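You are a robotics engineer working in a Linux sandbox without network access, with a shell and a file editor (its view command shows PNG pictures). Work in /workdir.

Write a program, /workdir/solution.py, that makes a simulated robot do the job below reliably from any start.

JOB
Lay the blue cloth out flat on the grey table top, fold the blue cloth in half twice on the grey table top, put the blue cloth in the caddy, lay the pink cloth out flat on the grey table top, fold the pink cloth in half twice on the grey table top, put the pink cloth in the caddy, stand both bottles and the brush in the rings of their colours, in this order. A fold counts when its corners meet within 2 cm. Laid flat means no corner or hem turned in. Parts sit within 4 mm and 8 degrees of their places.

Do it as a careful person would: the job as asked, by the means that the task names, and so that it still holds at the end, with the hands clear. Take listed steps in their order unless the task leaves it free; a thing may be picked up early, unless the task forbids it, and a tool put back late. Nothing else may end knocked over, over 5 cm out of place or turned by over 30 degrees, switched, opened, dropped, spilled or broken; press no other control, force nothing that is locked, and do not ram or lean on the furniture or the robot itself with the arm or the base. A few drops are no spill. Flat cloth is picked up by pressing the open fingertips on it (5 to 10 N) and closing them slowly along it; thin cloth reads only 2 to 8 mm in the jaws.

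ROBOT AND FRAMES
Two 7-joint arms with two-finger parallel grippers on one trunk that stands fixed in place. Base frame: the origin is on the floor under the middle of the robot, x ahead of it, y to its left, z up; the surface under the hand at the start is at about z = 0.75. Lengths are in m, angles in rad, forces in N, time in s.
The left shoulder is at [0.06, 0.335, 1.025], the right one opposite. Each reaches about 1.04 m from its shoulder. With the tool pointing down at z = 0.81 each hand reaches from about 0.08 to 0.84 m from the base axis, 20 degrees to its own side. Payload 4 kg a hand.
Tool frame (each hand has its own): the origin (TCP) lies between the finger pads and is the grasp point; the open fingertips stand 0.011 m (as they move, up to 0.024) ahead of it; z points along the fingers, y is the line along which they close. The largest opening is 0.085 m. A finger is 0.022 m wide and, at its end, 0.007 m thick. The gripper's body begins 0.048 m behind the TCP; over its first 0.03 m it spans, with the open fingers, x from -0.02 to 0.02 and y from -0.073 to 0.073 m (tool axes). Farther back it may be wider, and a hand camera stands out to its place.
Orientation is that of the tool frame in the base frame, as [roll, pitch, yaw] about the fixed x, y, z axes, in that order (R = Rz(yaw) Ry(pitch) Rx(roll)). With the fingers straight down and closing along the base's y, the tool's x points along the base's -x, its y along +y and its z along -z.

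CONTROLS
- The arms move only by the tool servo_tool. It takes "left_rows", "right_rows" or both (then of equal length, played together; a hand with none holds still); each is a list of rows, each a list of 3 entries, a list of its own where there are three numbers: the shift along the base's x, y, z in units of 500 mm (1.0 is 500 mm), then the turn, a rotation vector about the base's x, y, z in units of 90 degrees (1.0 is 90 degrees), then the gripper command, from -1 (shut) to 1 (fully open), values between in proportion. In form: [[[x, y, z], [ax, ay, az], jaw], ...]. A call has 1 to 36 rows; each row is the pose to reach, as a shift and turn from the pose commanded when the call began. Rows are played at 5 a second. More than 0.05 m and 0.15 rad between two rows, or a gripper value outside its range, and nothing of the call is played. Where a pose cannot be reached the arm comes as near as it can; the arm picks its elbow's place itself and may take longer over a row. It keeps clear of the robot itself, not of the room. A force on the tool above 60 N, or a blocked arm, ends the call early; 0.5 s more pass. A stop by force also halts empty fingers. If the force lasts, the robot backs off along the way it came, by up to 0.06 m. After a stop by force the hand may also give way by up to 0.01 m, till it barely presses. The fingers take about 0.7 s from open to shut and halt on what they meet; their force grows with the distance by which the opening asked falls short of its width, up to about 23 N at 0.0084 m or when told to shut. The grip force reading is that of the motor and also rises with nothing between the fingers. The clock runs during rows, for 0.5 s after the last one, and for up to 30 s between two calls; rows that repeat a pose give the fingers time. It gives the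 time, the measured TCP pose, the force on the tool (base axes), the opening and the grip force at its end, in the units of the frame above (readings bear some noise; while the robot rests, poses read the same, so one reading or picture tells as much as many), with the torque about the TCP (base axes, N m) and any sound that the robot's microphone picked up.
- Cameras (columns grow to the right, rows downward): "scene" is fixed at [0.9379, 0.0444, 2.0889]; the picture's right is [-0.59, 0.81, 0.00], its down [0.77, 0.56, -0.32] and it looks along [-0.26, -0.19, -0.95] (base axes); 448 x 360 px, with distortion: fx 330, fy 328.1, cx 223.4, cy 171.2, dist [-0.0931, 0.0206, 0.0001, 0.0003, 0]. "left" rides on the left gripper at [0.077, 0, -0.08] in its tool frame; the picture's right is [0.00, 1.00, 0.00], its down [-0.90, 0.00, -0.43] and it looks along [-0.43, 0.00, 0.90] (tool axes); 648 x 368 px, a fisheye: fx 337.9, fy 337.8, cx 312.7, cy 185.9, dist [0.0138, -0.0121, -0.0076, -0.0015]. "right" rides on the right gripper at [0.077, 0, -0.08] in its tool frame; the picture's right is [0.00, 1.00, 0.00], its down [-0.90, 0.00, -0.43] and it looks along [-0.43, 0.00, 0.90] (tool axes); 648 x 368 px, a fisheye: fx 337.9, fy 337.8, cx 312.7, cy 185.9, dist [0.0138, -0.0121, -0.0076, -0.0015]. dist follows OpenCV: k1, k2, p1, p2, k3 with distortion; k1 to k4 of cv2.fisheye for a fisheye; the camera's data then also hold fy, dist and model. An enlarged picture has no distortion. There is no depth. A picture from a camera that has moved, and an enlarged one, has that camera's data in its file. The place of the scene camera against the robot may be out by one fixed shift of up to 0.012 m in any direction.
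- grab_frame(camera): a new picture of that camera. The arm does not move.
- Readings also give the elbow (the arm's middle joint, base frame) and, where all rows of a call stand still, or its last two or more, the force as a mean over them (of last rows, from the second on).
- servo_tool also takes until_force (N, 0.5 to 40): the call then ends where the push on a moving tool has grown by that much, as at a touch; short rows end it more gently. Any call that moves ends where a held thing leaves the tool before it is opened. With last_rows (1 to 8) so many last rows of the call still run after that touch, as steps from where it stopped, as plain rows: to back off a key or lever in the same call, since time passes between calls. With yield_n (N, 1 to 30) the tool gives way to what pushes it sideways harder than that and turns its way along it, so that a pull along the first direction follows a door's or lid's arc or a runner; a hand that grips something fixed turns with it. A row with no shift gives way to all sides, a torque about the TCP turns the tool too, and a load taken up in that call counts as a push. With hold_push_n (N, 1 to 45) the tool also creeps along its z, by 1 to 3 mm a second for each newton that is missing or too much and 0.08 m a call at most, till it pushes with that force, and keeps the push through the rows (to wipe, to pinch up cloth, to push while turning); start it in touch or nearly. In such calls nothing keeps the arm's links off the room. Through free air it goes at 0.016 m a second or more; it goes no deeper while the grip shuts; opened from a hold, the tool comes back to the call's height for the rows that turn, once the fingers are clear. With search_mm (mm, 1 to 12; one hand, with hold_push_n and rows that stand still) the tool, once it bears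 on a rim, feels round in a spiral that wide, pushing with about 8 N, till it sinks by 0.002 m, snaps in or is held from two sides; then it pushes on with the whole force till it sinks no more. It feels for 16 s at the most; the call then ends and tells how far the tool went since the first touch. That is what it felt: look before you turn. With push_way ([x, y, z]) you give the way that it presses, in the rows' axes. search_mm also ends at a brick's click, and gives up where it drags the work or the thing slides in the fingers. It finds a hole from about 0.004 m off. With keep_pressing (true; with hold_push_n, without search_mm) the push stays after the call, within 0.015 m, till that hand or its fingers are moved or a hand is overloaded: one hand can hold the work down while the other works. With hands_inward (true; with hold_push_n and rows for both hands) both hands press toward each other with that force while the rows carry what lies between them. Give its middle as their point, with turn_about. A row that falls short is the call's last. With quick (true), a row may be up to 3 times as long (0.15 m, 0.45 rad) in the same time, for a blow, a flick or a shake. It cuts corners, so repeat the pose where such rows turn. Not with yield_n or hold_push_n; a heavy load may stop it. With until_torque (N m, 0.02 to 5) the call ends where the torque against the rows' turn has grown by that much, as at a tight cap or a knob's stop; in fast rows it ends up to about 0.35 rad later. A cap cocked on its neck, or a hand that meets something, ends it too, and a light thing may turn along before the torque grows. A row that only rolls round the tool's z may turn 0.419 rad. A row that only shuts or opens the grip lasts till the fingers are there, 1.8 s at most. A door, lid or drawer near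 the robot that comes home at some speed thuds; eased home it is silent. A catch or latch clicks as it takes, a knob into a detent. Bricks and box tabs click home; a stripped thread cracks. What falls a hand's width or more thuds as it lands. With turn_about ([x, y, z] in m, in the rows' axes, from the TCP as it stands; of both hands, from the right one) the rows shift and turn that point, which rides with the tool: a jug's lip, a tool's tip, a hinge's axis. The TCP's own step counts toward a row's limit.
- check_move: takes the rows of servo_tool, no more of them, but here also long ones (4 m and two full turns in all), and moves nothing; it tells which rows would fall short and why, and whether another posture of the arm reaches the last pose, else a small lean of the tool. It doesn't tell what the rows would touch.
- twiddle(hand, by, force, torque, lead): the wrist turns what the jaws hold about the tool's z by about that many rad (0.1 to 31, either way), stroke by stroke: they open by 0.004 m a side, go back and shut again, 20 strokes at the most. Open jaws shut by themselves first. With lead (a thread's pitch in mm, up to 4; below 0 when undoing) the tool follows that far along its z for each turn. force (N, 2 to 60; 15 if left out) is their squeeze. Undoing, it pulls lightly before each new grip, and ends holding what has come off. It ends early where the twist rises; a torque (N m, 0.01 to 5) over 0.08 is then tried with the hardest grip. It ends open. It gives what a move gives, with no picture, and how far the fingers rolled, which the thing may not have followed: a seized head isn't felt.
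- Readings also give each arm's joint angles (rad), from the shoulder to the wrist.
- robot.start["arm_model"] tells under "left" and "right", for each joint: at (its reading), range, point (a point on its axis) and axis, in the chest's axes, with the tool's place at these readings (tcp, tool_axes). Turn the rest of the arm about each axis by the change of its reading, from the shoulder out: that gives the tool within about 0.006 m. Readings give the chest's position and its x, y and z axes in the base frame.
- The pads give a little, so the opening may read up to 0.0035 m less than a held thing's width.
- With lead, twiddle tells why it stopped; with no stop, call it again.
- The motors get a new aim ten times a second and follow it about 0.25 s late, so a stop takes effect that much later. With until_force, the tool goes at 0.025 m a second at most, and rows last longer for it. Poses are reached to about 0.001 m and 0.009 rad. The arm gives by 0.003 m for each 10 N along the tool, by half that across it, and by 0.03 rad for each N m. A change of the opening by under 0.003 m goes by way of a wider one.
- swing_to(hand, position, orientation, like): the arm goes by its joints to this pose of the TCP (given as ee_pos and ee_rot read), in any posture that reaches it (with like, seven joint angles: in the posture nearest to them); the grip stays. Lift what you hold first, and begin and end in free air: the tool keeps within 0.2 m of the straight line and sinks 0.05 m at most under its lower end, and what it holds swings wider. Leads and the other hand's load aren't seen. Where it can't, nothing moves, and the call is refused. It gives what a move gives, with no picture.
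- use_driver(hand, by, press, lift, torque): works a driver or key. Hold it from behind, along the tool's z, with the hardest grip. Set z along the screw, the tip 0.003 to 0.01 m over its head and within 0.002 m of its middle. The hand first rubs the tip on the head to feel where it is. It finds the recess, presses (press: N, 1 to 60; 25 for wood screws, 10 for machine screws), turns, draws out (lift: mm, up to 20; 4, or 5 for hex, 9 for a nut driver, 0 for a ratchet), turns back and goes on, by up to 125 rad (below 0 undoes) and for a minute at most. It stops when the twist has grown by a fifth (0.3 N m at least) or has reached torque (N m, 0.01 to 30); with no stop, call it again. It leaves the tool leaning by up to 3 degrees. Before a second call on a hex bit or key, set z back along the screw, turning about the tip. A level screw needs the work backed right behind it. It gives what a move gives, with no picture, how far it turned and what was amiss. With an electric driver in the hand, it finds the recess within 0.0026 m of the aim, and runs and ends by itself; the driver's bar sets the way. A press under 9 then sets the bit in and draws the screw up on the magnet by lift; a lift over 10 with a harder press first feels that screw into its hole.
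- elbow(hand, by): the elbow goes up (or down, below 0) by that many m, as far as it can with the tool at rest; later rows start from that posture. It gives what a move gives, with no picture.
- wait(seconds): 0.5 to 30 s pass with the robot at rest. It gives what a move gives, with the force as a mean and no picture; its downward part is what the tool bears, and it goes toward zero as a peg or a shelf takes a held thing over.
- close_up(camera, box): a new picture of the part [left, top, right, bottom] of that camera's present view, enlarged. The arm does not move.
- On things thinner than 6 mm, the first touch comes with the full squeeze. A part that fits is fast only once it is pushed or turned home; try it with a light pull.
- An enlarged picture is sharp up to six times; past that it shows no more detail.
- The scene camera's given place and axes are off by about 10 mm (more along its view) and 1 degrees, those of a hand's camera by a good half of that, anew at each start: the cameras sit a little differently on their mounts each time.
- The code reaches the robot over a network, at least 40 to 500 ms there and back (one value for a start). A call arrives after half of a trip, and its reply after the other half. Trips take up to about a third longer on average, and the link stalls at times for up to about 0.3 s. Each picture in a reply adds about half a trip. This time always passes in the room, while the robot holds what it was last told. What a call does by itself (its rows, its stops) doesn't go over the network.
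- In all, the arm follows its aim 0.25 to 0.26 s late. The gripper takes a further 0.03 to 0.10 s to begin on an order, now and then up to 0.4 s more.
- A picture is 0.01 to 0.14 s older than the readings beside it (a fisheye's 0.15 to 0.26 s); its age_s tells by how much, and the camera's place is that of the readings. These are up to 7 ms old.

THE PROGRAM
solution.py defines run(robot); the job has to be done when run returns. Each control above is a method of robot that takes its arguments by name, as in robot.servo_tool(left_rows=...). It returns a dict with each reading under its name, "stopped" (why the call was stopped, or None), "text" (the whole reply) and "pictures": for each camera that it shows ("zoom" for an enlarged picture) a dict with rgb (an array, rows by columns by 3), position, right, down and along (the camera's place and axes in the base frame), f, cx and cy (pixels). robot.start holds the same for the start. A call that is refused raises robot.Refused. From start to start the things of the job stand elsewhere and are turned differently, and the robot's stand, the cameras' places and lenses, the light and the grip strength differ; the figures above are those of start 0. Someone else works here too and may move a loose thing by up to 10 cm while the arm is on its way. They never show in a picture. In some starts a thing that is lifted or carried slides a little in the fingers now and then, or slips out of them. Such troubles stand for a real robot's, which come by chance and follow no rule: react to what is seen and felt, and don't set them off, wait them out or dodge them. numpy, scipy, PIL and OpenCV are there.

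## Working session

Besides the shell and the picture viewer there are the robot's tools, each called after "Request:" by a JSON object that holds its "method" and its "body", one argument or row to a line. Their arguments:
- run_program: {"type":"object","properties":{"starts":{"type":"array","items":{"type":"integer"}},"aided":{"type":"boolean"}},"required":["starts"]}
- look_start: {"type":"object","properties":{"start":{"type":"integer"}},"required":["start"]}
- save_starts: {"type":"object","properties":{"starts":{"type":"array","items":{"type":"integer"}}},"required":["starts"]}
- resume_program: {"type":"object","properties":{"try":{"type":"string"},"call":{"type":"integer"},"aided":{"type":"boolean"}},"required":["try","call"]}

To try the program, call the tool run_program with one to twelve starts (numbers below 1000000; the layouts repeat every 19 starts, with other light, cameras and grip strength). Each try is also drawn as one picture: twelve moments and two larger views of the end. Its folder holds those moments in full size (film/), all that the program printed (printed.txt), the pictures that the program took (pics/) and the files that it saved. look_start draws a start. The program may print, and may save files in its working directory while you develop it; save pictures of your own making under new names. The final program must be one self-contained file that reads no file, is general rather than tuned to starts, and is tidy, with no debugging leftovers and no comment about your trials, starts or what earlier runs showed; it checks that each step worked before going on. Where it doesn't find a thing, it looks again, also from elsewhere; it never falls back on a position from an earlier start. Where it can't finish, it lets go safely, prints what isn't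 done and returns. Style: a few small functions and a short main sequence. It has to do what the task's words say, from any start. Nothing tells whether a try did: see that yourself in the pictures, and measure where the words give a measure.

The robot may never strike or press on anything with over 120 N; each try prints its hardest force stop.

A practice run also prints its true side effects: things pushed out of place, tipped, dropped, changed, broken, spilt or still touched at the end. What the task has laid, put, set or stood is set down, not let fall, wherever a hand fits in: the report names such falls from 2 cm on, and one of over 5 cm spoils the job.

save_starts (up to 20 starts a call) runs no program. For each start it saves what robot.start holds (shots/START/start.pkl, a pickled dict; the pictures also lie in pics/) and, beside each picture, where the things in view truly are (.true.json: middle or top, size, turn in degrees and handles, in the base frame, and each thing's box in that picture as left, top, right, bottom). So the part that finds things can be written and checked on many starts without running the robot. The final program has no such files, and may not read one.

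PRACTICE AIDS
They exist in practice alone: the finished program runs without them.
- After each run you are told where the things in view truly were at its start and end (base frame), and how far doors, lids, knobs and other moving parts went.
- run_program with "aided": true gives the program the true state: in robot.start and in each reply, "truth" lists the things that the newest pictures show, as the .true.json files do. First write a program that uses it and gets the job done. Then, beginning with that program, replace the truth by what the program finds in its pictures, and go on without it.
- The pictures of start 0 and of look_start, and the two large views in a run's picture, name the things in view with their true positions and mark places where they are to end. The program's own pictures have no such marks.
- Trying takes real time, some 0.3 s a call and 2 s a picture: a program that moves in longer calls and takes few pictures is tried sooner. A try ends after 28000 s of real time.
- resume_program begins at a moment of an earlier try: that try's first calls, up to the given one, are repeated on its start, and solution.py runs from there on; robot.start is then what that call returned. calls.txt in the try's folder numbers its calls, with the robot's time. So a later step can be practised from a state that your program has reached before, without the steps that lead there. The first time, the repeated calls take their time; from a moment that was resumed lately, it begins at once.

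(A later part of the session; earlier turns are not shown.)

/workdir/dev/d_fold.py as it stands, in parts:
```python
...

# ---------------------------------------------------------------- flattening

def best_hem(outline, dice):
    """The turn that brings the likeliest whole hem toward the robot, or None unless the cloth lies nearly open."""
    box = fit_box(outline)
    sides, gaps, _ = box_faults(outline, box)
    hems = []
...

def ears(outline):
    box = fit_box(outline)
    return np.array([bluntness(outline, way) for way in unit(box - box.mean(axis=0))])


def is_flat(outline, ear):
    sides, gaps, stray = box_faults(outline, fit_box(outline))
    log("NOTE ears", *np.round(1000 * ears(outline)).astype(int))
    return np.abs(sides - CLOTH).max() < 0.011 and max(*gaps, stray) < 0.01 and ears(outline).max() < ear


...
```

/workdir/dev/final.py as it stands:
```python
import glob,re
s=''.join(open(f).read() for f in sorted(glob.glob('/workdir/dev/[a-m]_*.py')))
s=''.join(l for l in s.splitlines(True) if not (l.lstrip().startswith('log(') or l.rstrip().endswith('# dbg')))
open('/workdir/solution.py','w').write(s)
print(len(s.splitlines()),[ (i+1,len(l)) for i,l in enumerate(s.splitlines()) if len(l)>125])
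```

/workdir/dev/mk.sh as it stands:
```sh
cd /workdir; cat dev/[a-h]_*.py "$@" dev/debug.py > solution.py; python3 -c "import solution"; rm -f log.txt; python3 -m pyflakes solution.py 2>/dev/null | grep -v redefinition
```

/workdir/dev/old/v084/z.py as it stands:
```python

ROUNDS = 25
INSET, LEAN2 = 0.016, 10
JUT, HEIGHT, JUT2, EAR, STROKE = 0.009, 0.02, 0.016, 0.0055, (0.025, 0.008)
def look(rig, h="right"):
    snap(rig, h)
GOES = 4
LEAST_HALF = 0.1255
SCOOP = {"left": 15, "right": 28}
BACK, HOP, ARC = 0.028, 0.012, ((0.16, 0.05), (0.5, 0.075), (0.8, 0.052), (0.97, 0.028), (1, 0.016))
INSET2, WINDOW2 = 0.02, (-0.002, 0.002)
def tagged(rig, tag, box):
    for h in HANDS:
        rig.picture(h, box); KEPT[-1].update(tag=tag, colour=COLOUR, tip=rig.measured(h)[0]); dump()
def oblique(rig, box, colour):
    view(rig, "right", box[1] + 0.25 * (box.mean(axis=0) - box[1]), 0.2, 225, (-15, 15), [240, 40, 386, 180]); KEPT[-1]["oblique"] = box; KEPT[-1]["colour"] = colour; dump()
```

```bash
cd /workdir && sed -n 860,1260p solution.py
```

```text
def side_below(rig, hand, colour, corner, way):
    """Both ends of the cloth's side below a folding hand: the far corner, expected at `corner`, and the fold."""
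    def end(expected, outward):
        near = points[norm(points - expected) < 0.026]
        out = near @ (outward + SIDE[hand] * across(way))
        return near[out > out.max() - 0.001].mean(axis=0) if len(near) else expected

    pic = rig.picture(hand)
    rim = np.argwhere(cv2.morphologyEx(cv2.medianBlur(colour_mask(pic, colour), 3), cv2.MORPH_GRADIENT, np.ones((2, 2))))
    points = on_plane(pic, rim[:, ::-1], 0.003) if len(rim) else rim
    corner = end(corner, way)
    return corner, end(corner - (CLOTH / 2 + 0.005) * way, -way)


def fold(rig, colour, box, front, first):
    """Lays the near side, which juts over the table's edge, on the far one; tells whether the hands kept it.

    Where the lower half turns out short, the fingers hold more of the upper one, and stop earlier."""
    if not take_edge(rig, edge_grips(box[NEAR]), ahead(box[NEAR]), FLAP, front):
        return False
    fall, aside, least = (0.018, 0.004, 0.1245) if first else (0.024, -0.001, 0.118)
    far, way, ends = box[FAR], ahead(box[FAR]), lay_poses(spanning(box[FAR], box[NEAR]), fall + 0.028)
    paths = {h: [changed(rig.pose[h] + share * (ends[h] - rig.pose[h]), rise=rise) for share, rise in ARC] for h in HANDS}
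    for _ in range(4):
        if not carry_edge(rig, paths):
            return False
        rig.wait(0.5)
        before, (far, bend) = far, np.stack([side_below(rig, h, colour, corner, way) for h, corner in zip(HANDS, far)], axis=1)
        ends = lay_poses(spanning(far, box[NEAR]) + aside * across(way), fall)
        for h, lower_half, dragged in zip(HANDS, (far - bend) @ way, (far - before) @ way):
            spare = (ends[h] - rig.pose[h])[:2] @ way - max(0, 2 * (lower_half - least) - max(0, dragged) / 2)
            ends[h] = changed(ends[h], -max(0, spare) * way)
        if max(norm((ends[h] - rig.pose[h])[:3]) for h in HANDS) < 0.005:
            return lay(rig, {h: [ends[h]] for h in HANDS}, way)
        paths = {h: [changed(ends[h], -0.005 * way, 0.012), ends[h]] for h in HANDS}
    return lay(rig, paths, way)


def take_pack(rig, colour, box, front):
    """Slides both halves of the first fold over the table's edge and takes them together; tells whether it holds them."""
    side, x = LEFT, front - JUT - 0.001
    for _ in range(3):
        goal = np.array([x + norm(box[side].mean(axis=0) - box.mean(axis=0)), rig.between - 0.06])
        box = fit_box(twirl(rig, colour, box.mean(axis=0), goal, nearest(-bearing(ahead(box[side])), 0)))
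        side, way = NEAR, ahead(box[NEAR])
        if np.abs(box[NEAR, 0] - x).max() < 0.0055:
            grip = make_pose(box[NEAR].mean(axis=0), 0, bearing(way) - 90)
            return take_edge(rig, {"right": grip}, way, FLAP + 0.001, front)
    return False


def stow(rig, caddy, along):
    """Turns the held cloth and draws it over the caddy's rim, to lie that far along the caddy."""
    start = rig.pose["right"][:2] + [0.012, 0]
    stations = ((0.16, 0.06, 10), (0.06, 0.055, 15), (-0.03, 0.035, 20), (-0.047, 0.014, 20))
    path = [*(make_pose(start + [0.085, 0] - 0.085 * heading(turn), 0.055, turn - 90) for turn in range(0, 91, 10)),
            *(make_pose(on_caddy(caddy, (along, side)), height, caddy[2], (0, tip)) for side, height, tip in stations)]
    if rig.move({"right": [reaching("right", pose) for pose in path]}, speed=0.1):
        pose = changed(rig.pose["right"], (0, -0.006), opening=0.026)
        rig.move({"right": [pose, pose, pose, changed(pose, (0, -0.009), 0.02), changed(pose, rise=0.06)]}, speed=0.05)


def inspect_fold(rig, colour, xy, corners):
    """The box of the folded cloth near xy, and its worst fault, 1 being as much as a good fold may have."""
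    outline = see_cloth(rig, colour, xy)
    box, size = fit_box(outline), (0.129, 0.265) if corners == FAR else (0.133, 0.135)
    sides, _, stray = box_faults(outline, box)
    partings = [parting(rig.last_picture, outline, i) for i in corners]
    return box, max(np.abs(sides - np.tile(size, 2)).max() / 0.0105, stray / 0.015, *partings)


def finish_fold(rig, colour, xy, first, leeway):
    """Strokes the corners of a fresh fold flat; gives the cloth's box if they then meet, else None."""
    corners = FAR if first else [1]
    box, fault = inspect_fold(rig, colour, xy, corners)
    for _ in range(2 if fault < 3 else 0):
        for i in corners:
            stroke_corner(rig, box, i, 0.04, 0.007 if first else 0.009)
        box, fault = inspect_fold(rig, colour, box.mean(axis=0), corners)
        if fault < leeway:
            return box
    return None


def fold_and_stow(rig, colour, place, front, caddy, along, leeway):
    """One go at laying the cloth flat, folding it twice and putting it in the caddy; tells whether all went well."""
    box = fit_box(flatten(rig, colour, place, front))
    for first, side, y in ((True, NEAR, max(0, place[1] - 0.03)), (False, RIGHT, max(0.025, place[1] - 0.1))):
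        box = bring_to_edge(rig, colour, box, side, np.array([front - JUT, y]))
        if box is None or not fold(rig, colour, box, front, first):
            return False
        box = finish_fold(rig, colour, box[FAR].mean(axis=0) - [CLOTH / 4, 0], first, leeway)
        if box is None:
            return False
    caddy = find_caddy(rig, caddy[:2])
    if not take_pack(rig, colour, box, front):
        return False
    stow(rig, caddy, along)
    return not holders(rig) and inspect_fold(rig, colour, on_caddy(caddy, (along, 0)), [3])[1] < leeway + 0.1


# ---------------------------------------------------------------- seeing bottles, brush and rings

# A profile runs from the foot up: height and radius in mm, and whether the piece below is coloured.
# `grip` is the height at which the fingertips take the part, `ring` the place of its ring on the caddy.
Part = namedtuple("Part", "name colour radius grip ring profile")
PARTS = (Part("polish bottle", "red", 0.015, 0.046, (0.0755, -0.114),
              ((2, 15, 1), (31, 15, 1), (54, 15, 0), (61, 15, 1), (71, 9, 1), (90, 8.5, 1))),
         Part("spray bottle", "teal", 0.019, 0.056, (0.1385, -0.118),
              ((2, 19, 1), (43, 19, 1), (74, 19, 0), (80, 19, 1), (92, 10, 1), (106, 9, 1), (121, 6.5, 0))),
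         Part("brush", "yellow", 0.013, 0.046, (0.0185, -0.112), ((2, 13, 1), (58, 13, 1), (68, 13, 0), (96, 16, 0))))
RIM, RING_RIM, FLOOR = 0.04, 0.032, 0.004  # heights on the caddy and its rings


def on_caddy(caddy, offset):
    return caddy[:2] + offset[0] * heading(caddy[2]) + offset[1] * heading(caddy[2] + 90)


def ring_profile(part):
    return [(height, 1000 * part.radius + 4, 1) for height in (2, 1000 * RING_RIM)]


def silhouette(pic, profile, spot):
    """Where a thing shows its colour if it stands at (x, y), or lies with its foot there and its top toward an angle."""
    axis, rest = (Z, 0) if len(spot) == 2 else (np.r_[heading(spot[2]), 0], profile[0][1] / 1000)
    side = unit(np.cross(axis, Z if rest else X))
    circle = heading(np.arange(0, 360, 15)).T @ [side, np.cross(axis, side)]
    rims = np.array([at(spot, rest) + (height * axis + radius * circle) / 1000 for height, radius, _ in profile])
    image, pixels = np.zeros(pic["rgb"].shape[:2], np.uint8), (16 * pixels_of(pic, rims)).astype(np.int32)
    for i in np.argsort(-norm((rims[1:] + rims[:-1]).mean(axis=1) / 2 - pic["position"])):
        cv2.fillConvexPoly(image, cv2.convexHull(np.vstack(pixels[i:i + 2])), profile[i + 1][2], shift=4)
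    return image


def sightings(pic, colour, profile, lying=False, skip=np.inf):
    """Spots where a thing of that colour and profile may be, each with its fit (1 at best), the best first."""
    mask, found = colour_mask(pic, colour), []
    _, labels, stats, centres = cv2.connectedComponentsWithStats(mask)
    gain, areas = cv2.GaussianBlur(mask.astype(np.float32), (0, 0), 2), stats[:, cv2.CC_STAT_AREA]
    likely = (areas > 80) & (norm(on_plane(pic, np.nan_to_num(centres), RIM / 2) - skip) > 0.025)
    for blob in [i for i in np.argsort(-areas) if i and likely[i]][:4]:
        for along, angle in itertools.product((0.02, 0.075), range(0, 360, 60) if lying else [0]):
            xy = on_plane(pic, centres[blob], 0.02 if lying else along)[0]
            spot = np.r_[xy - along * heading(angle), angle] if lying else xy
            simplex = spot + np.array([[-0.003, -0.003, -8], [0.006, 0, 0], [0, 0.006, 0], [0, 0, 16]])[:len(spot) + 1, :len(spot)]
            spot = minimize(lambda s: -cv2.mean(gain, silhouette(pic, profile, s))[0], spot, method="Nelder-Mead",
                            options=dict(initial_simplex=simplex, maxfev=30 * len(spot))).x
            covered = labels[silhouette(pic, profile, spot) > 0]
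            found.append((np.sum(covered > 0) / (np.sum(covered == 0) + areas[np.unique(covered[covered > 0])].sum() + 60), spot))
    return sorted(found, key=lambda sighting: -sighting[0])


def caddy_in(pic):
    """The caddy's middle and turn, by its three empty rings, or None."""
    offsets, fits = np.array([part.ring for part in PARTS]), [(0.008, None)]
    rings = [[xy for fit, xy in sightings(pic, part.colour, ring_profile(part)) if fit > 0.3] for part in PARTS]
    for spots in map(np.array, itertools.product(*rings)):
        turn = bearing(spots[1] - spots[2]) - bearing(offsets[1] - offsets[2])
        centres = np.array([on_caddy(np.r_[xy, turn], -offset) for xy, offset in zip(spots, offsets)])
        fits.append((norm(centres - centres.mean(axis=0)).max(), np.r_[centres.mean(axis=0), turn]))
    return min(fits, key=lambda fit: fit[0])[1]


def ring_in(pic, part):
    return next((xy for fit, xy in sightings(pic, part.colour, ring_profile(part)) if fit > 0.7), None)


def part_in(pic, part, ring):
    """The spot where the part stands or lies, away from its ring, or None."""
    found = [(0.55, None)]
    for lying in (False, True):
        if max(fit for fit, _ in found) < 0.75:
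            found += sightings(pic, part.colour, part.profile, lying, ring)
    spot = max(found, key=lambda sighting: sighting[0])[1]
    return toward_bristles(pic, spot) if part.name == "brush" and np.size(spot) == 3 else spot


def toward_bristles(pic, spot):
    """The spot of the lying brush, with its dark end as the top."""
    ends = np.array([at(spot[:2] + along * heading(spot[2]), 0.015) for along in (0.082, -0.022)])
    top, foot = (cv2.getRectSubPix(pic["rgb"], (9, 9), tuple(pixel)).mean() for pixel in pixels_of(pic, ends))
    return spot if top < foot else np.r_[spot[:2] + 0.06 * heading(spot[2]), spot[2] + 180]


def seated_in(pic, part, ring):
    profile = ring_profile(part) + [(height + 1000 * FLOOR, *rest) for height, *rest in part.profile[1:]]
    return any(fit > 0.55 and norm(xy - ring) < 0.012 for fit, xy in sightings(pic, part.colour, profile))


# ---------------------------------------------------------------- standing the parts in their rings

LEAN = 18  # of the hand that holds a part, for a longer reach
CLEAR = 0.135  # a height above every part


def find_caddy(rig, xy):
    """The caddy's middle and turn: found round xy, then measured from above its rings."""
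    for pic in outlooks(rig, xy):
        rough = caddy_in(pic)
        caddy = None if rough is None else caddy_in(view(rig, "right", on_caddy(rough, PARTS[0].ring)))
        if caddy is not None:
            return caddy
    raise Unfinished("the caddy is not to be seen")


def survey(rig, part, caddy):
    """Looks about till the part and its ring are found; gives the caddy and the spots of all parts."""
    spots, ring = {other: on_caddy(caddy, other.ring) for other in PARTS[:PARTS.index(part)]}, None
    for pic in outlooks(rig, on_caddy(caddy, (0, -0.13))):
        ring = ring_in(pic, part) if ring is None else ring
        if ring is not None:
            caddy = caddy + [*(ring - on_caddy(caddy, part.ring)), 0]
            seen = {other: part_in(pic, other, on_caddy(caddy, other.ring)) for other in PARTS if other not in spots}
            spots.update({other: spot for other, spot in seen.items() if spot is not None})
        if len(spots) == len(PARTS):
            break
    if part not in spots:
        raise Unfinished(f"the {part.name} or its ring is not to be seen")
    return caddy, spots


def holding(xy, height, yaw, opening=0.0, lean=LEAN):
    """The leaning hand, its pads round an upright axis at xy and its fingertips at that height."""
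    return make_pose(xy - 0.013 * np.sin(np.radians(lean)) * heading(yaw), height, yaw, -lean * heading(yaw), opening)


def free_yaw(xy, others):
    """The yaw within reach at which the open hand keeps farthest from the other parts."""
    def merit(yaw):
        room = [max(abs((spot[:2] - xy) @ heading(yaw + 90)) - 0.07, abs((spot[:2] - xy) @ heading(yaw) - 0.02) - 0.025)
                for spot in others.values()]
        return all(in_reach("right", holding(xy, height, yaw)) for height in (RIM, CLEAR)), min([0.045, *room]), -abs(yaw + 180)
    return max(range(-290, -69, 10), key=merit)


def hurdle(rig, xy, others):
    """The height of the tallest thing on the right hand's way to xy."""
    line = np.linspace(rig.pose["right"][:2], xy, 50)
    return max([RIM] + [part.profile[-1][0] / 1000 for part, spot in others.items() if norm(line - spot[:2]).min() < 0.048])


def carry(rig, part, xy, yaw, others):
    """Takes the held part to above xy, just high enough to pass over what is in the way."""
    goal = holding(xy, part.grip + hurdle(rig, xy, others) + 0.012, yaw)
    stations = (changed(rig.pose["right"], rise=max(0, goal[2] - rig.pose["right"][2])), goal)
    if holds_part(rig, part):
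        rig.move({"right": [reaching("right", pose) for pose in stations]}, speed=0.1)
    return holds_part(rig, part)


def set_down(rig, part, xy, yaw, floor):
    """Lowers the held part at xy; tells how far above that floor it ends."""
    rig.move({"right": [holding(xy, part.grip + RIM + 0.008, yaw)]}, speed=0.06)
    return lower(rig, holding(xy, part.grip + floor - 0.002, yaw))


def glance(rig):
    rig.wait(0.5)
    return rig.picture("right", WIDE)


def holds_part(rig, part):
    return abs(rig.width("right") - 2 * part.radius) < 0.009


def lower(rig, pose):
    """Brings the right hand slowly down to a pose or a touch; tells how far above the pose it ends."""
    rig.move({"right": [pose]}, speed=0.025, until_force=3)
    return rig.measured("right")[0][2] - pose[2]


def grasp(rig, part, pose):
    """Comes down on the part from above and shuts the fingers on it; tells whether they hold it."""
    pose = changed(pose, opening=2 * part.radius + 0.024)
    if travel(rig, {"right": changed(pose, rise=TABLE + CLEAR - pose[2])}, CLEAR) and lower(rig, pose) < 0.008:
        rig.move({"right": [changed(rig.pose["right"], opening=share * pose[6]) for share in (0.85, 0.7, 0.55, 0.4, 0, 0)]})
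    return holds_part(rig, part)


def release(rig, part):
    """Opens the fingers gently and draws them back, along their length if they lean far."""
    pose = changed(rig.pose["right"], opening=2 * part.radius + 0.02)
    back = np.r_[behind(pose, 0.05 * (norm(pose[4:6]) > 40)), pose[3:]]
    stations = [pose, pose, back, reaching("right", changed(back, rise=max(0.01, TABLE + CLEAR - back[2])))]
    rig.move({"right": [changed(pose, opening=2 * part.radius)] * int(holds_part(rig, part)) + stations}, speed=0.1)


def pick_part(rig, part, xy, yaw, ring):
    """Checks from close by that the part still stands at xy, and takes it."""
    aside = heading(yaw + 90) * np.sign(-outward("right", xy) @ heading(yaw + 90))
    travel(rig, {"right": reaching("right", holding(xy + 0.07 * aside + 0.02 * heading(yaw), CLEAR, yaw))}, CLEAR)
    spot = part_in(glance(rig), part, ring)
    return spot is not None and len(spot) == 2 and norm(spot - xy) < 0.015 and grasp(rig, part, holding(spot, part.grip, yaw))


def seat_part(rig, part, caddy, others):
    """Looks at the ring and lowers the held part into it; gives the ring's place if it went in."""
    yaw, ring = nearest(caddy[2], -180, 180), None
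    lookouts = [on_caddy(caddy, np.add(part.ring, offset)) for offset in ((-0.025, -0.06), (-0.1, -0.06), (0.02, -0.07))]
    for xy in sorted(lookouts, key=lambda xy: hurdle(rig, xy, others)):
        if ring is None and carry(rig, part, xy, yaw, others):
            ring = ring_in(glance(rig), part)
    if ring is None or not carry(rig, part, ring, yaw, others):
        return None
    short = set_down(rig, part, ring, yaw, FLOOR)
    for _ in range(2):
        if short > 0.012 and holds_part(rig, part):
            rig.move({"right": [rig.pose["right"]] * 3}, hold_push_n=6, search_mm=5, push_way=[0, 0, -1])
            short = lower(rig, changed(rig.pose["right"], rise=TABLE + part.grip + FLOOR - 0.002 - rig.pose["right"][2]))
    return ring if short < 0.012 and holds_part(rig, part) else None


def raise_part(rig, part, spot, xy):
    """Lays a fallen part down at xy, takes it again at a slant and swings it upright."""
    yaw = bearing(outward("right", xy)) - 90
    take = reaching("right", make_pose(spot[:2] + (part.grip + 0.005) * heading(spot[2]), 0.007, nearest(spot[2], -180, 180)))
    turn = nearest(take[3] + yaw - spot[2], yaw - 90) - take[3]
    lay = make_pose(xy, 0.007, take[3] + turn, norm(take[4:6]) * heading(bearing(take[4:6]) + turn))
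    if grasp(rig, part, take) and rig.move({"right": [reaching("right", changed(p, rise=CLEAR)) for p in (take, lay)]}, 0.1):
        rig.move({"right": [changed(lay, rise=0.02)]}, speed=0.1)
        lower(rig, lay)
        slanted, upright = holding(xy, 0.01, yaw, lean=45), holding(xy, part.grip - 0.012, yaw, lean=-45)
        loose = [changed(pose, opening=2 * part.radius + 0.012) for pose in (lay, lay, lay, slanted)]
        rig.move({"right": [*loose, slanted, slanted, slanted]})
        if rig.move({"right": [changed(slanted, rise=0.04), changed(upright, rise=0.03)]}, speed=0.1):
            lower(rig, upright)
    release(rig, part)


def stand_part(rig, part, caddy):
    """Stands a part in its ring; gives the caddy as last seen."""
    for _ in range(10):
        caddy, others = survey(rig, part, caddy)
        spot = others.pop(part)
        if len(spot) == 3:
            raise_part(rig, part, spot, on_caddy(caddy, (-0.09, 0.24)))
            continue
        yaw = free_yaw(spot, others)
        held = pick_part(rig, part, spot, yaw, on_caddy(caddy, part.ring))
        ring = seat_part(rig, part, caddy, others) if held else None
        if ring is None and carry(rig, part, spot, yaw, others):
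            set_down(rig, part, spot, yaw, 0)
        release(rig, part)
        if ring is not None and seated_in(view(rig, "right", ring, 0.34, 90, (0, 20)), part, ring):
            return caddy
    raise Unfinished(f"the {part.name} is not in its ring")


# ---------------------------------------------------------------- the job

def make_room(rig, colour, place, caddy):
    """Draws a cloth aside, toward the wall, if it lies where the other one is to be folded."""
    for _ in range(2):
        if locate_cloth(rig, colour)[1] > place[1] + 0.3:
            break
        if pick_cloth(rig, colour) == "left":
            return trail(rig, "left", caddy[:2] + [0.25, 0.68], caddy[:2] + [0.06, 0.68])
        lay_down(rig, place)


def put_away(rig, colour, place, front, caddy, along):
    """Fetches a cloth, folds it and puts it in the caddy, beginning again where that goes wrong."""
    for go in range(6):
        pick_cloth(rig, colour)
        lay_down(rig, place)
        for hand in 2 * HANDS:
            if hand not in rig.mount:
                calibrate(rig, hand, middle(see_cloth(rig, colour, place)))
        if fold_and_stow(rig, colour, place, front, caddy, along, 1 + 0.05 * go):
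            return
        lay_down(rig, place)
    raise Unfinished(f"the {colour} cloth is not folded in the caddy")


def let_go_safely(rig):
    """Lowers what a hand still holds till it rests, and lets it go."""
    for hand in holders(rig):
        rig.move({hand: [changed(rig.pose[hand], rise=TABLE + 0.01 - rig.pose[hand][2])]}, until_force=3)
        rig.move({hand: [changed(rig.pose[hand], opening=0.06)] * 3})


def run(robot):
    rig, to_do = Rig(robot), ["blue cloth", "pink cloth", *(part.name for part in PARTS)]
    try:
        caddy = find_caddy(rig, SHOULDER["right"][:2] + [0.55, 0])
        rig.between = max(-0.03, caddy[1] + 0.29)
        front = feel_front(rig)
        place = np.array([max(0.5, front + 0.16), rig.between])
        make_room(rig, "pink", place, caddy)
        for colour, along in (("blue", 0.079), ("pink", -0.079)):
            put_away(rig, colour, place, front, caddy, along)
            to_do.pop(0)
        for part in PARTS:
            caddy = stand_part(rig, part, caddy)
            to_do.pop(0)
    except (Unfinished, robot.Refused) as trouble:
        print(f"Stopped: {trouble}. Not done: {', '.join(to_do)}.")
        let_go_safely(rig)
    travel(rig, {})
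```

```bash
cd /workdir && cat dev/sub.py && cat dev/debug.py && cat dev/bb.sh && python3 - <<'E'
import re
p='dev/d_fold.py'
s=open(p).read()
s=s.replace("""# ---------------------------------------------------------------- flattening

""","""# ---------------------------------------------------------------- flattening

EAR = 0.0055  # a corner that is blunter than this is turned in


""")
s=s.replace('''def ears(outline):
''','''def ears(outline):
    """The bluntness of each corner."""
''')
s=s.replace('''def is_flat(outline, ear):
''','''def is_flat(outline, ear):
    """Whether the outline is the whole square, with no hem or corner turned in."""
''')
open(p,'w').write(s)
E
cat > dev/undef.py <<'E'
import ast,builtins,sys,symtable
src=open('/workdir/solution.py').read()
t=symtable.symtable(src,'s','exec')
top={s.get_name() for s in t.get_symbols() if s.is_assigned() or s.is_imported() or s.is_namespace()}
used=set()
def walk(tb):
    for s in tb.get_symbols():
        if s.is_referenced() and (s.is_global() or tb is t):
            used.add(s.get_name())
            if s.get_name() not in top and not hasattr(builtins,s.get_name()): print('UNDEFINED',s.get_name(),'in',tb.get_name())
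        if tb is not t and tb.get_type()=='function' and s.is_local() and not s.is_referenced() and not s.get_name().startswith(('_','.')):
            def free(x):
                return any((s.get_name() in c.get_frees() if c.get_type()=='function' else False) or free(c) for c in x.get_children())
            if not free(tb): print('unused local',s.get_name(),'in',tb.get_name())
    for c in tb.get_children(): walk(c)
walk(t)
print('unused globals',top-used)
E
python3 dev/final.py; python3 dev/undef.py; sh dev/mk.sh dev/z.py dev/m_main.py; python3 dev/undef.py
```

```text
def sub(f, *pairs):
    f='/workdir/dev/'+f; s=open(f).read()
    for a,b in pairs:
        assert a in s, (f,a)
        s=s.replace(a,b)
    open(f,'w').write(s)
def redo(f, name, text):
    import re
    f='/workdir/dev/'+f; s=open(f).read()
    m=re.search(r'^def %s\(.*?(?=^\S|\Z)' % name, s[0:], re.S|re.M)
    i=s.index('\ndef %s(' % name)+1
    m=re.search(r'\n\n\n(?=\S)', s[i:]); j=i+m.start() if m else len(s)-1
    s=s[:i]+text.strip('\n')+s[j:] if text.strip() else s[:i-3]+s[j:]
    open(f,'w').write(s)


# ---- practice only
import time, pickle, sys
LOG = open("log.txt", "w")
KEPT = []
def log(*a):
    print(*a, file=LOG, flush=True)
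def truth(name, things=None):
    return next((t for t in (things or KEPT[-1]["truth"] or []) if t["name"] == name), None)
def dump():
    pickle.dump(KEPT[-1], open("k%03d.pkl" % (len(KEPT) - 1), "wb"))
def fmt(v):
    if isinstance(v, Rig): return ""
    if isinstance(v, Part): return v.colour
    if isinstance(v, np.ndarray): return str(np.round(v, 4).tolist()) if v.size < 13 else "arr"
    if isinstance(v, dict): return "pic" if "rgb" in v else "{" + ", ".join(f"{fmt(k)}: {fmt(x)}" for k, x in v.items()) + "}"
    if isinstance(v, (list, tuple)): return "(" + ", ".join(map(fmt, v)) + ")"
    if isinstance(v, float): return "%.4f" % v
    return "" if callable(v) else str(v)
class Spy:
    def __init__(self, robot):
        self.r, self.start, self.Refused, self.n, self.t0 = robot, robot.start, robot.Refused, 0, time.time()
    def __getattr__(self, name):
        def call(**k):
            r = getattr(self.r, name)(**k); self.n += 1; self.last = r
            if name in ("swing_to", "elbow"): log("  SWING", k, r[k["hand"] + "_elbow"])
            for line in r["text"].split("\n"):
                if "leant" in line or "sound" in line or "heard" in line or "thud" in line: log("  SOUND", line)
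            return r
        return call
_move, _picture = Rig.move, Rig.picture
def move(self, paths, *a, **k):
    ok = _move(self, paths, *a, **k)
    for h, p in paths.items():
        log("   #%d t=%.0f w%.0f" % (self.robot.n, self.reply["time"], time.time() - self.robot.t0), sys._getframe(1).f_code.co_name, h, "%.3f %.3f %.3f %.0f %.0f %.0f %.3f" % tuple(p[-1]), "miss %.0f" % (1000 * self.miss(h, p[-1])), "w", self.width(h), "F", self.reply[h + "_wrist_force"], "q", *np.round(self.reply[h + "_joint angles"], 1), "elb %.2f" % self.reply[h + "_elbow"][1], "" if ok else "NOTOK", (self.reply["stopped"] or "")[8:80])
    if not ok and "until_force" not in k: log("     TEXT", " | ".join(l for l in self.reply["text"].split("\n") if not l.startswith(("left_", "right_", "chest", "time")))[:500])
    return ok
def picture(self, camera, box=None):
    pic = _picture(self, camera, box)
    if KEPT: KEPT[-1] = None
    KEPT.append({**{k: v for k, v in pic.items() if k != "rgb"}, "camera": camera, "truth": self.robot.last.get("truth"), "png": cv2.imencode(".jpg", pic["rgb"][..., ::-1], [cv2.IMWRITE_JPEG_QUALITY, 97, cv2.IMWRITE_JPEG_SAMPLING_FACTOR, cv2.IMWRITE_JPEG_SAMPLING_FACTOR_444])[1], "call": self.robot.n, "by": [sys._getframe(i).f_code.co_name for i in (1, 2, 3)]})
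    log("   #%d pic" % self.robot.n, len(KEPT) - 1, camera); dump()
    return pic
Rig.move, Rig.picture = move, picture
def trace(name, after=None):
    f = globals().get(name)
    if f is None: return
    def g(*a, **k):
        r = f(*a, **k)
        log(name, fmt(a), "->", fmt(r))
        if after: after(a, r)
        return r
    globals()[name] = g
def after_see(a, r):
    t = truth(a[1] + " cloth") or {}
    KEPT[-1].update(centre=middle(r), colour=a[1]); dump()
    log("SEEN k%03d #%d t=%.0f %s cover %.2f" % (len(KEPT) - 1, a[0].robot.n, a[0].reply["time"], a[1], area(r) / 0.26 ** 2), [np.round(np.array(v) * 1000).astype(int).tolist() for v in box_faults(r, fit_box(r))], t.get("own_corners"), t.get("lies_open"), t.get("top_z"))
def after_pinch(a, r):
    log("WIDTHS", [a[0].width(h) for h in a[1]])
    if KEPT: KEPT[-1].setdefault("marks", []).extend(p[-1][:2] for p in a[1].values()); KEPT[-1]["note"] = " ".join("%s%.1f" % (h[0], 1000 * a[0].width(h)) for h in a[1]); dump()
trace("see_cloth", after_see); trace("gather", after_pinch); trace("calibrate", lambda a, r: log("MOUNT", fmt(a[0].mount)))
for _n in ("spread", "locate_cloth", "part_in", "ring_in", "caddy_in", "pick_part", "seat_part", "raise_part"): trace(_n)
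_run = run
def run(robot):
    try: _run(Spy(robot))
    except Exception:
        import traceback; log("NOTE CRASH", traceback.format_exc().split("\n")[-2]); log(traceback.format_exc())
def peek(rig):
    rig.picture("scene")
    log("NOTE peek #%d" % rig.robot.n, [(t.get("own_corners")) for t in KEPT[-1]["truth"] or [] if t["name"] == COLOUR + " cloth"], [np.round(rig.measured(h)[0], 3).tolist() for h in HANDS])
    for h in (): cv2.imwrite("p%03d%s.png" % (rig.robot.n, h[0]), rig.robot.close_up(camera=h, box=[193, 128, 433, 368])["pictures"]["zoom"]["rgb"][..., ::-1])
def snap(rig, h):
    cv2.imwrite("p%03d%s.png" % (rig.robot.n, h[0]), rig.robot.close_up(camera=h, box=[193, 100, 433, 340])["pictures"]["zoom"]["rgb"][..., ::-1])
def watch(rig, xy, height=0.13):
    rig.move({"left": [reaching("left", make_pose(np.add(xy, (0, 0.2)), height, 270, (0, -45), OPEN))]}, **BRISK)
def side(rig):
    m = rig.robot.close_up(camera="left", box=[213, 130, 413, 330])["pictures"]["zoom"]["rgb"][::-1, ::-1, ::-1]
    cv2.imwrite("p%03ds.png" % rig.robot.n, m)
    log("NOTE peek #%d" % rig.robot.n, [(t.get("own_corners")) for t in rig.robot.last.get("truth") or [] if t["name"] == COLOUR + " cloth"], np.round(rig.measured("right")[0], 3).tolist())
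def snap(rig, h):
    cv2.imwrite("p%03d%s.png" % (rig.robot.n, h[0]), rig.robot.close_up(camera=h, box=[193, 100, 433, 340])["pictures"]["zoom"]["rgb"][..., ::-1])
    log("NOTE peek #%d" % (rig.robot.n - 1), [(t.get("own_corners")) for t in rig.robot.last.get("truth") or [] if t["name"] == COLOUR + " cloth"], np.round(rig.measured(h)[0], 3).tolist())
SNAP = [193, 100, 433, 340]
def snap(rig, h):
    cv2.imwrite("p%03d%s.png" % (rig.robot.n, h[0]), rig.robot.close_up(camera=h, box=SNAP)["pictures"]["zoom"]["rgb"][..., ::-1])
    log("NOTE peek #%d" % (rig.robot.n - 1), [(t.get("own_corners")) for t in rig.robot.last.get("truth") or [] if t["name"] == COLOUR + " cloth"], np.round(rig.measured(h)[0], 3).tolist())
sh /workdir/dev/b.sh $1 | sed 's/ (seated[^]]*\])*)//g; s/ (short[^)]*)//g; s/ w[0-9][0-9.]*//g; s/ (front[^)]*)//; s/ e\[[^]]*\]//g; s/ (p[12] 0\.[0-7] 0\.[0-7] 0\.[0-7])//g; s/ (q 0\.[0-7] 0\.[0-7])//g; s/ !#[0-9]* seat_part[^(]*//g; s/ s2 s1 / S /g'
1263 [(660, 126), (664, 127), (722, 129), (756, 127), (838, 127), (892, 127), (1009, 131), (1013, 130), (1096, 128), (1157, 126), (1180, 126)]
unused local pose in reaching
unused local self in rows
unused local row in rows
unused local self in sampled
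unused local knots in sampled
unused local ends in travel
unused local above in travel
unused local pose in view
unused local xy in calibrate
unused local found in calibrate
unused local true in gaps
unused local run in cloth_outline
unused local unlike in tips
unused local into in tips
unused local size in fit_box
unused local angle in fit_box
unused local back in bluntness
unused local aside in bluntness
unused local length in darkest_line
unused local rig in holders
unused local yaw in grip_pose
unused local outline in pair_poses
unused local leans in pair_poses
unused local shift in gather
unused local pose in pinch
unused local way in let_go
unused local opening in let_go
unused local stations in let_go
unused local lean in path
unused local gap in move
unused local stations in move
unused local rig in best_single
unused local way in edge_grips
unused local lean in edge_grips
unused local lean in sweep
unused local stages in sweep
unused local depth in take_edge
unused local front in take_edge
unused local held in take_edge
unused local fall in lay_poses
unused local yaw in twirl
unused local early in slide
unused local shares in slide
unused local stations in square_up
unused local colour in fold
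unused local part in ring_profile
unused local circle in silhouette
unused local likely in sightings
unused local pic in caddy_in
unused local line in hurdle
unused globals {'run'}
unused local pose in reaching
unused local self in rows
unused local row in rows
unused local self in sampled
unused local knots in sampled
unused local ends in travel
unused local above in travel
unused local pose in view
unused local xy in calibrate
unused local found in calibrate
unused local true in gaps
unused local run in cloth_outline
unused local unlike in tips
unused local into in tips
unused local size in fit_box
unused local angle in fit_box
unused local back in bluntness
unused local aside in bluntness
unused local length in darkest_line
unused local rig in holders
unused local yaw in grip_pose
unused local outline in pair_poses
unused local leans in pair_poses
unused local shift in gather
unused local pose in pinch
unused local way in let_go
unused local opening in let_go
unused local stations in let_go
unused local lean in path
unused local gap in move
unused local stations in move
unused local rig in best_single
unused local way in edge_grips
unused local lean in edge_grips
unused local lean in sweep
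unused local stages in sweep
unused local depth in take_edge
unused local front in take_edge
unused local held in take_edge
unused local fall in lay_poses
unused local yaw in twirl
unused local early in slide
unused local shares in slide
unused local stations in square_up
unused local colour in fold
unused local part in ring_profile
unused local circle in silhouette
unused local likely in sightings
unused local pic in caddy_in
unused local line in hurdle
unused local r in after_pinch
unused local r in lambda
UNDEFINED COLOUR in peek
UNDEFINED COLOUR in side
UNDEFINED COLOUR in snap
UNDEFINED COLOUR in snap
unused globals {'snap', 'peek', 'side', 'watch'}
```

```bash
cd /workdir && grep -n "# dbg" dev/[a-m]_*.py; sed -i '/unused local/d; /def free/d; /return any((s.get_name/d; /if tb is not t and tb.get_type/d' dev/undef.py; python3 dev/undef.py; cat dev/b.sh; nproc; df -h . | tail -1; ls | head -30
```

```text
dev/c_cloth.py:119:    log("NOTE p%d" % i, *np.round(signs, 1)); global SIGNS; SIGNS = signs  # dbg
dev/d_fold.py:266:    KEPT[-1].update(tag="held", colour=colour, tip=rig.measured(hand)[0]); dump()  # dbg
dev/m_main.py:17:    global COLOUR; COLOUR = colour  # dbg
dev/m_main.py:27:        if rig.reply["time"] > 1400: break  # dbg
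UNDEFINED COLOUR in peek
UNDEFINED COLOUR in side
UNDEFINED COLOUR in snap
UNDEFINED COLOUR in snap
unused globals {'side', 'snap', 'peek', 'watch'}
python3 /workdir/dev/brief.py $1 | sed 's/#[0-9]*:/:/g; s/ (j[^)]*)//g; s/ (c[lr][^)]*)//g; s/ S[lr]//g; s/{[0-9]* z[0-9]*}//g; s/(square)/SQ/g; s/(twirl \([-0-9]*\))/T\1/g; s/(stroke \(.\))/s\1/g; s/ w[0-9.]*,[0-9.]*//g; s/(ears \([^)]*\))/e[\1]/g; s/variant /v/; s/\/[0-9]*}/}/g'
2
/dev/vda        252G  7.3G   74G   9% /
dev
pics
runs
shots
solution.py
start0
```

```bash
cd /workdir && sed -i 's/> 1400: break/> 2600: break/' dev/m_main.py && sh dev/mk.sh dev/z.py dev/m_main.py
```

```text
(no output)
```

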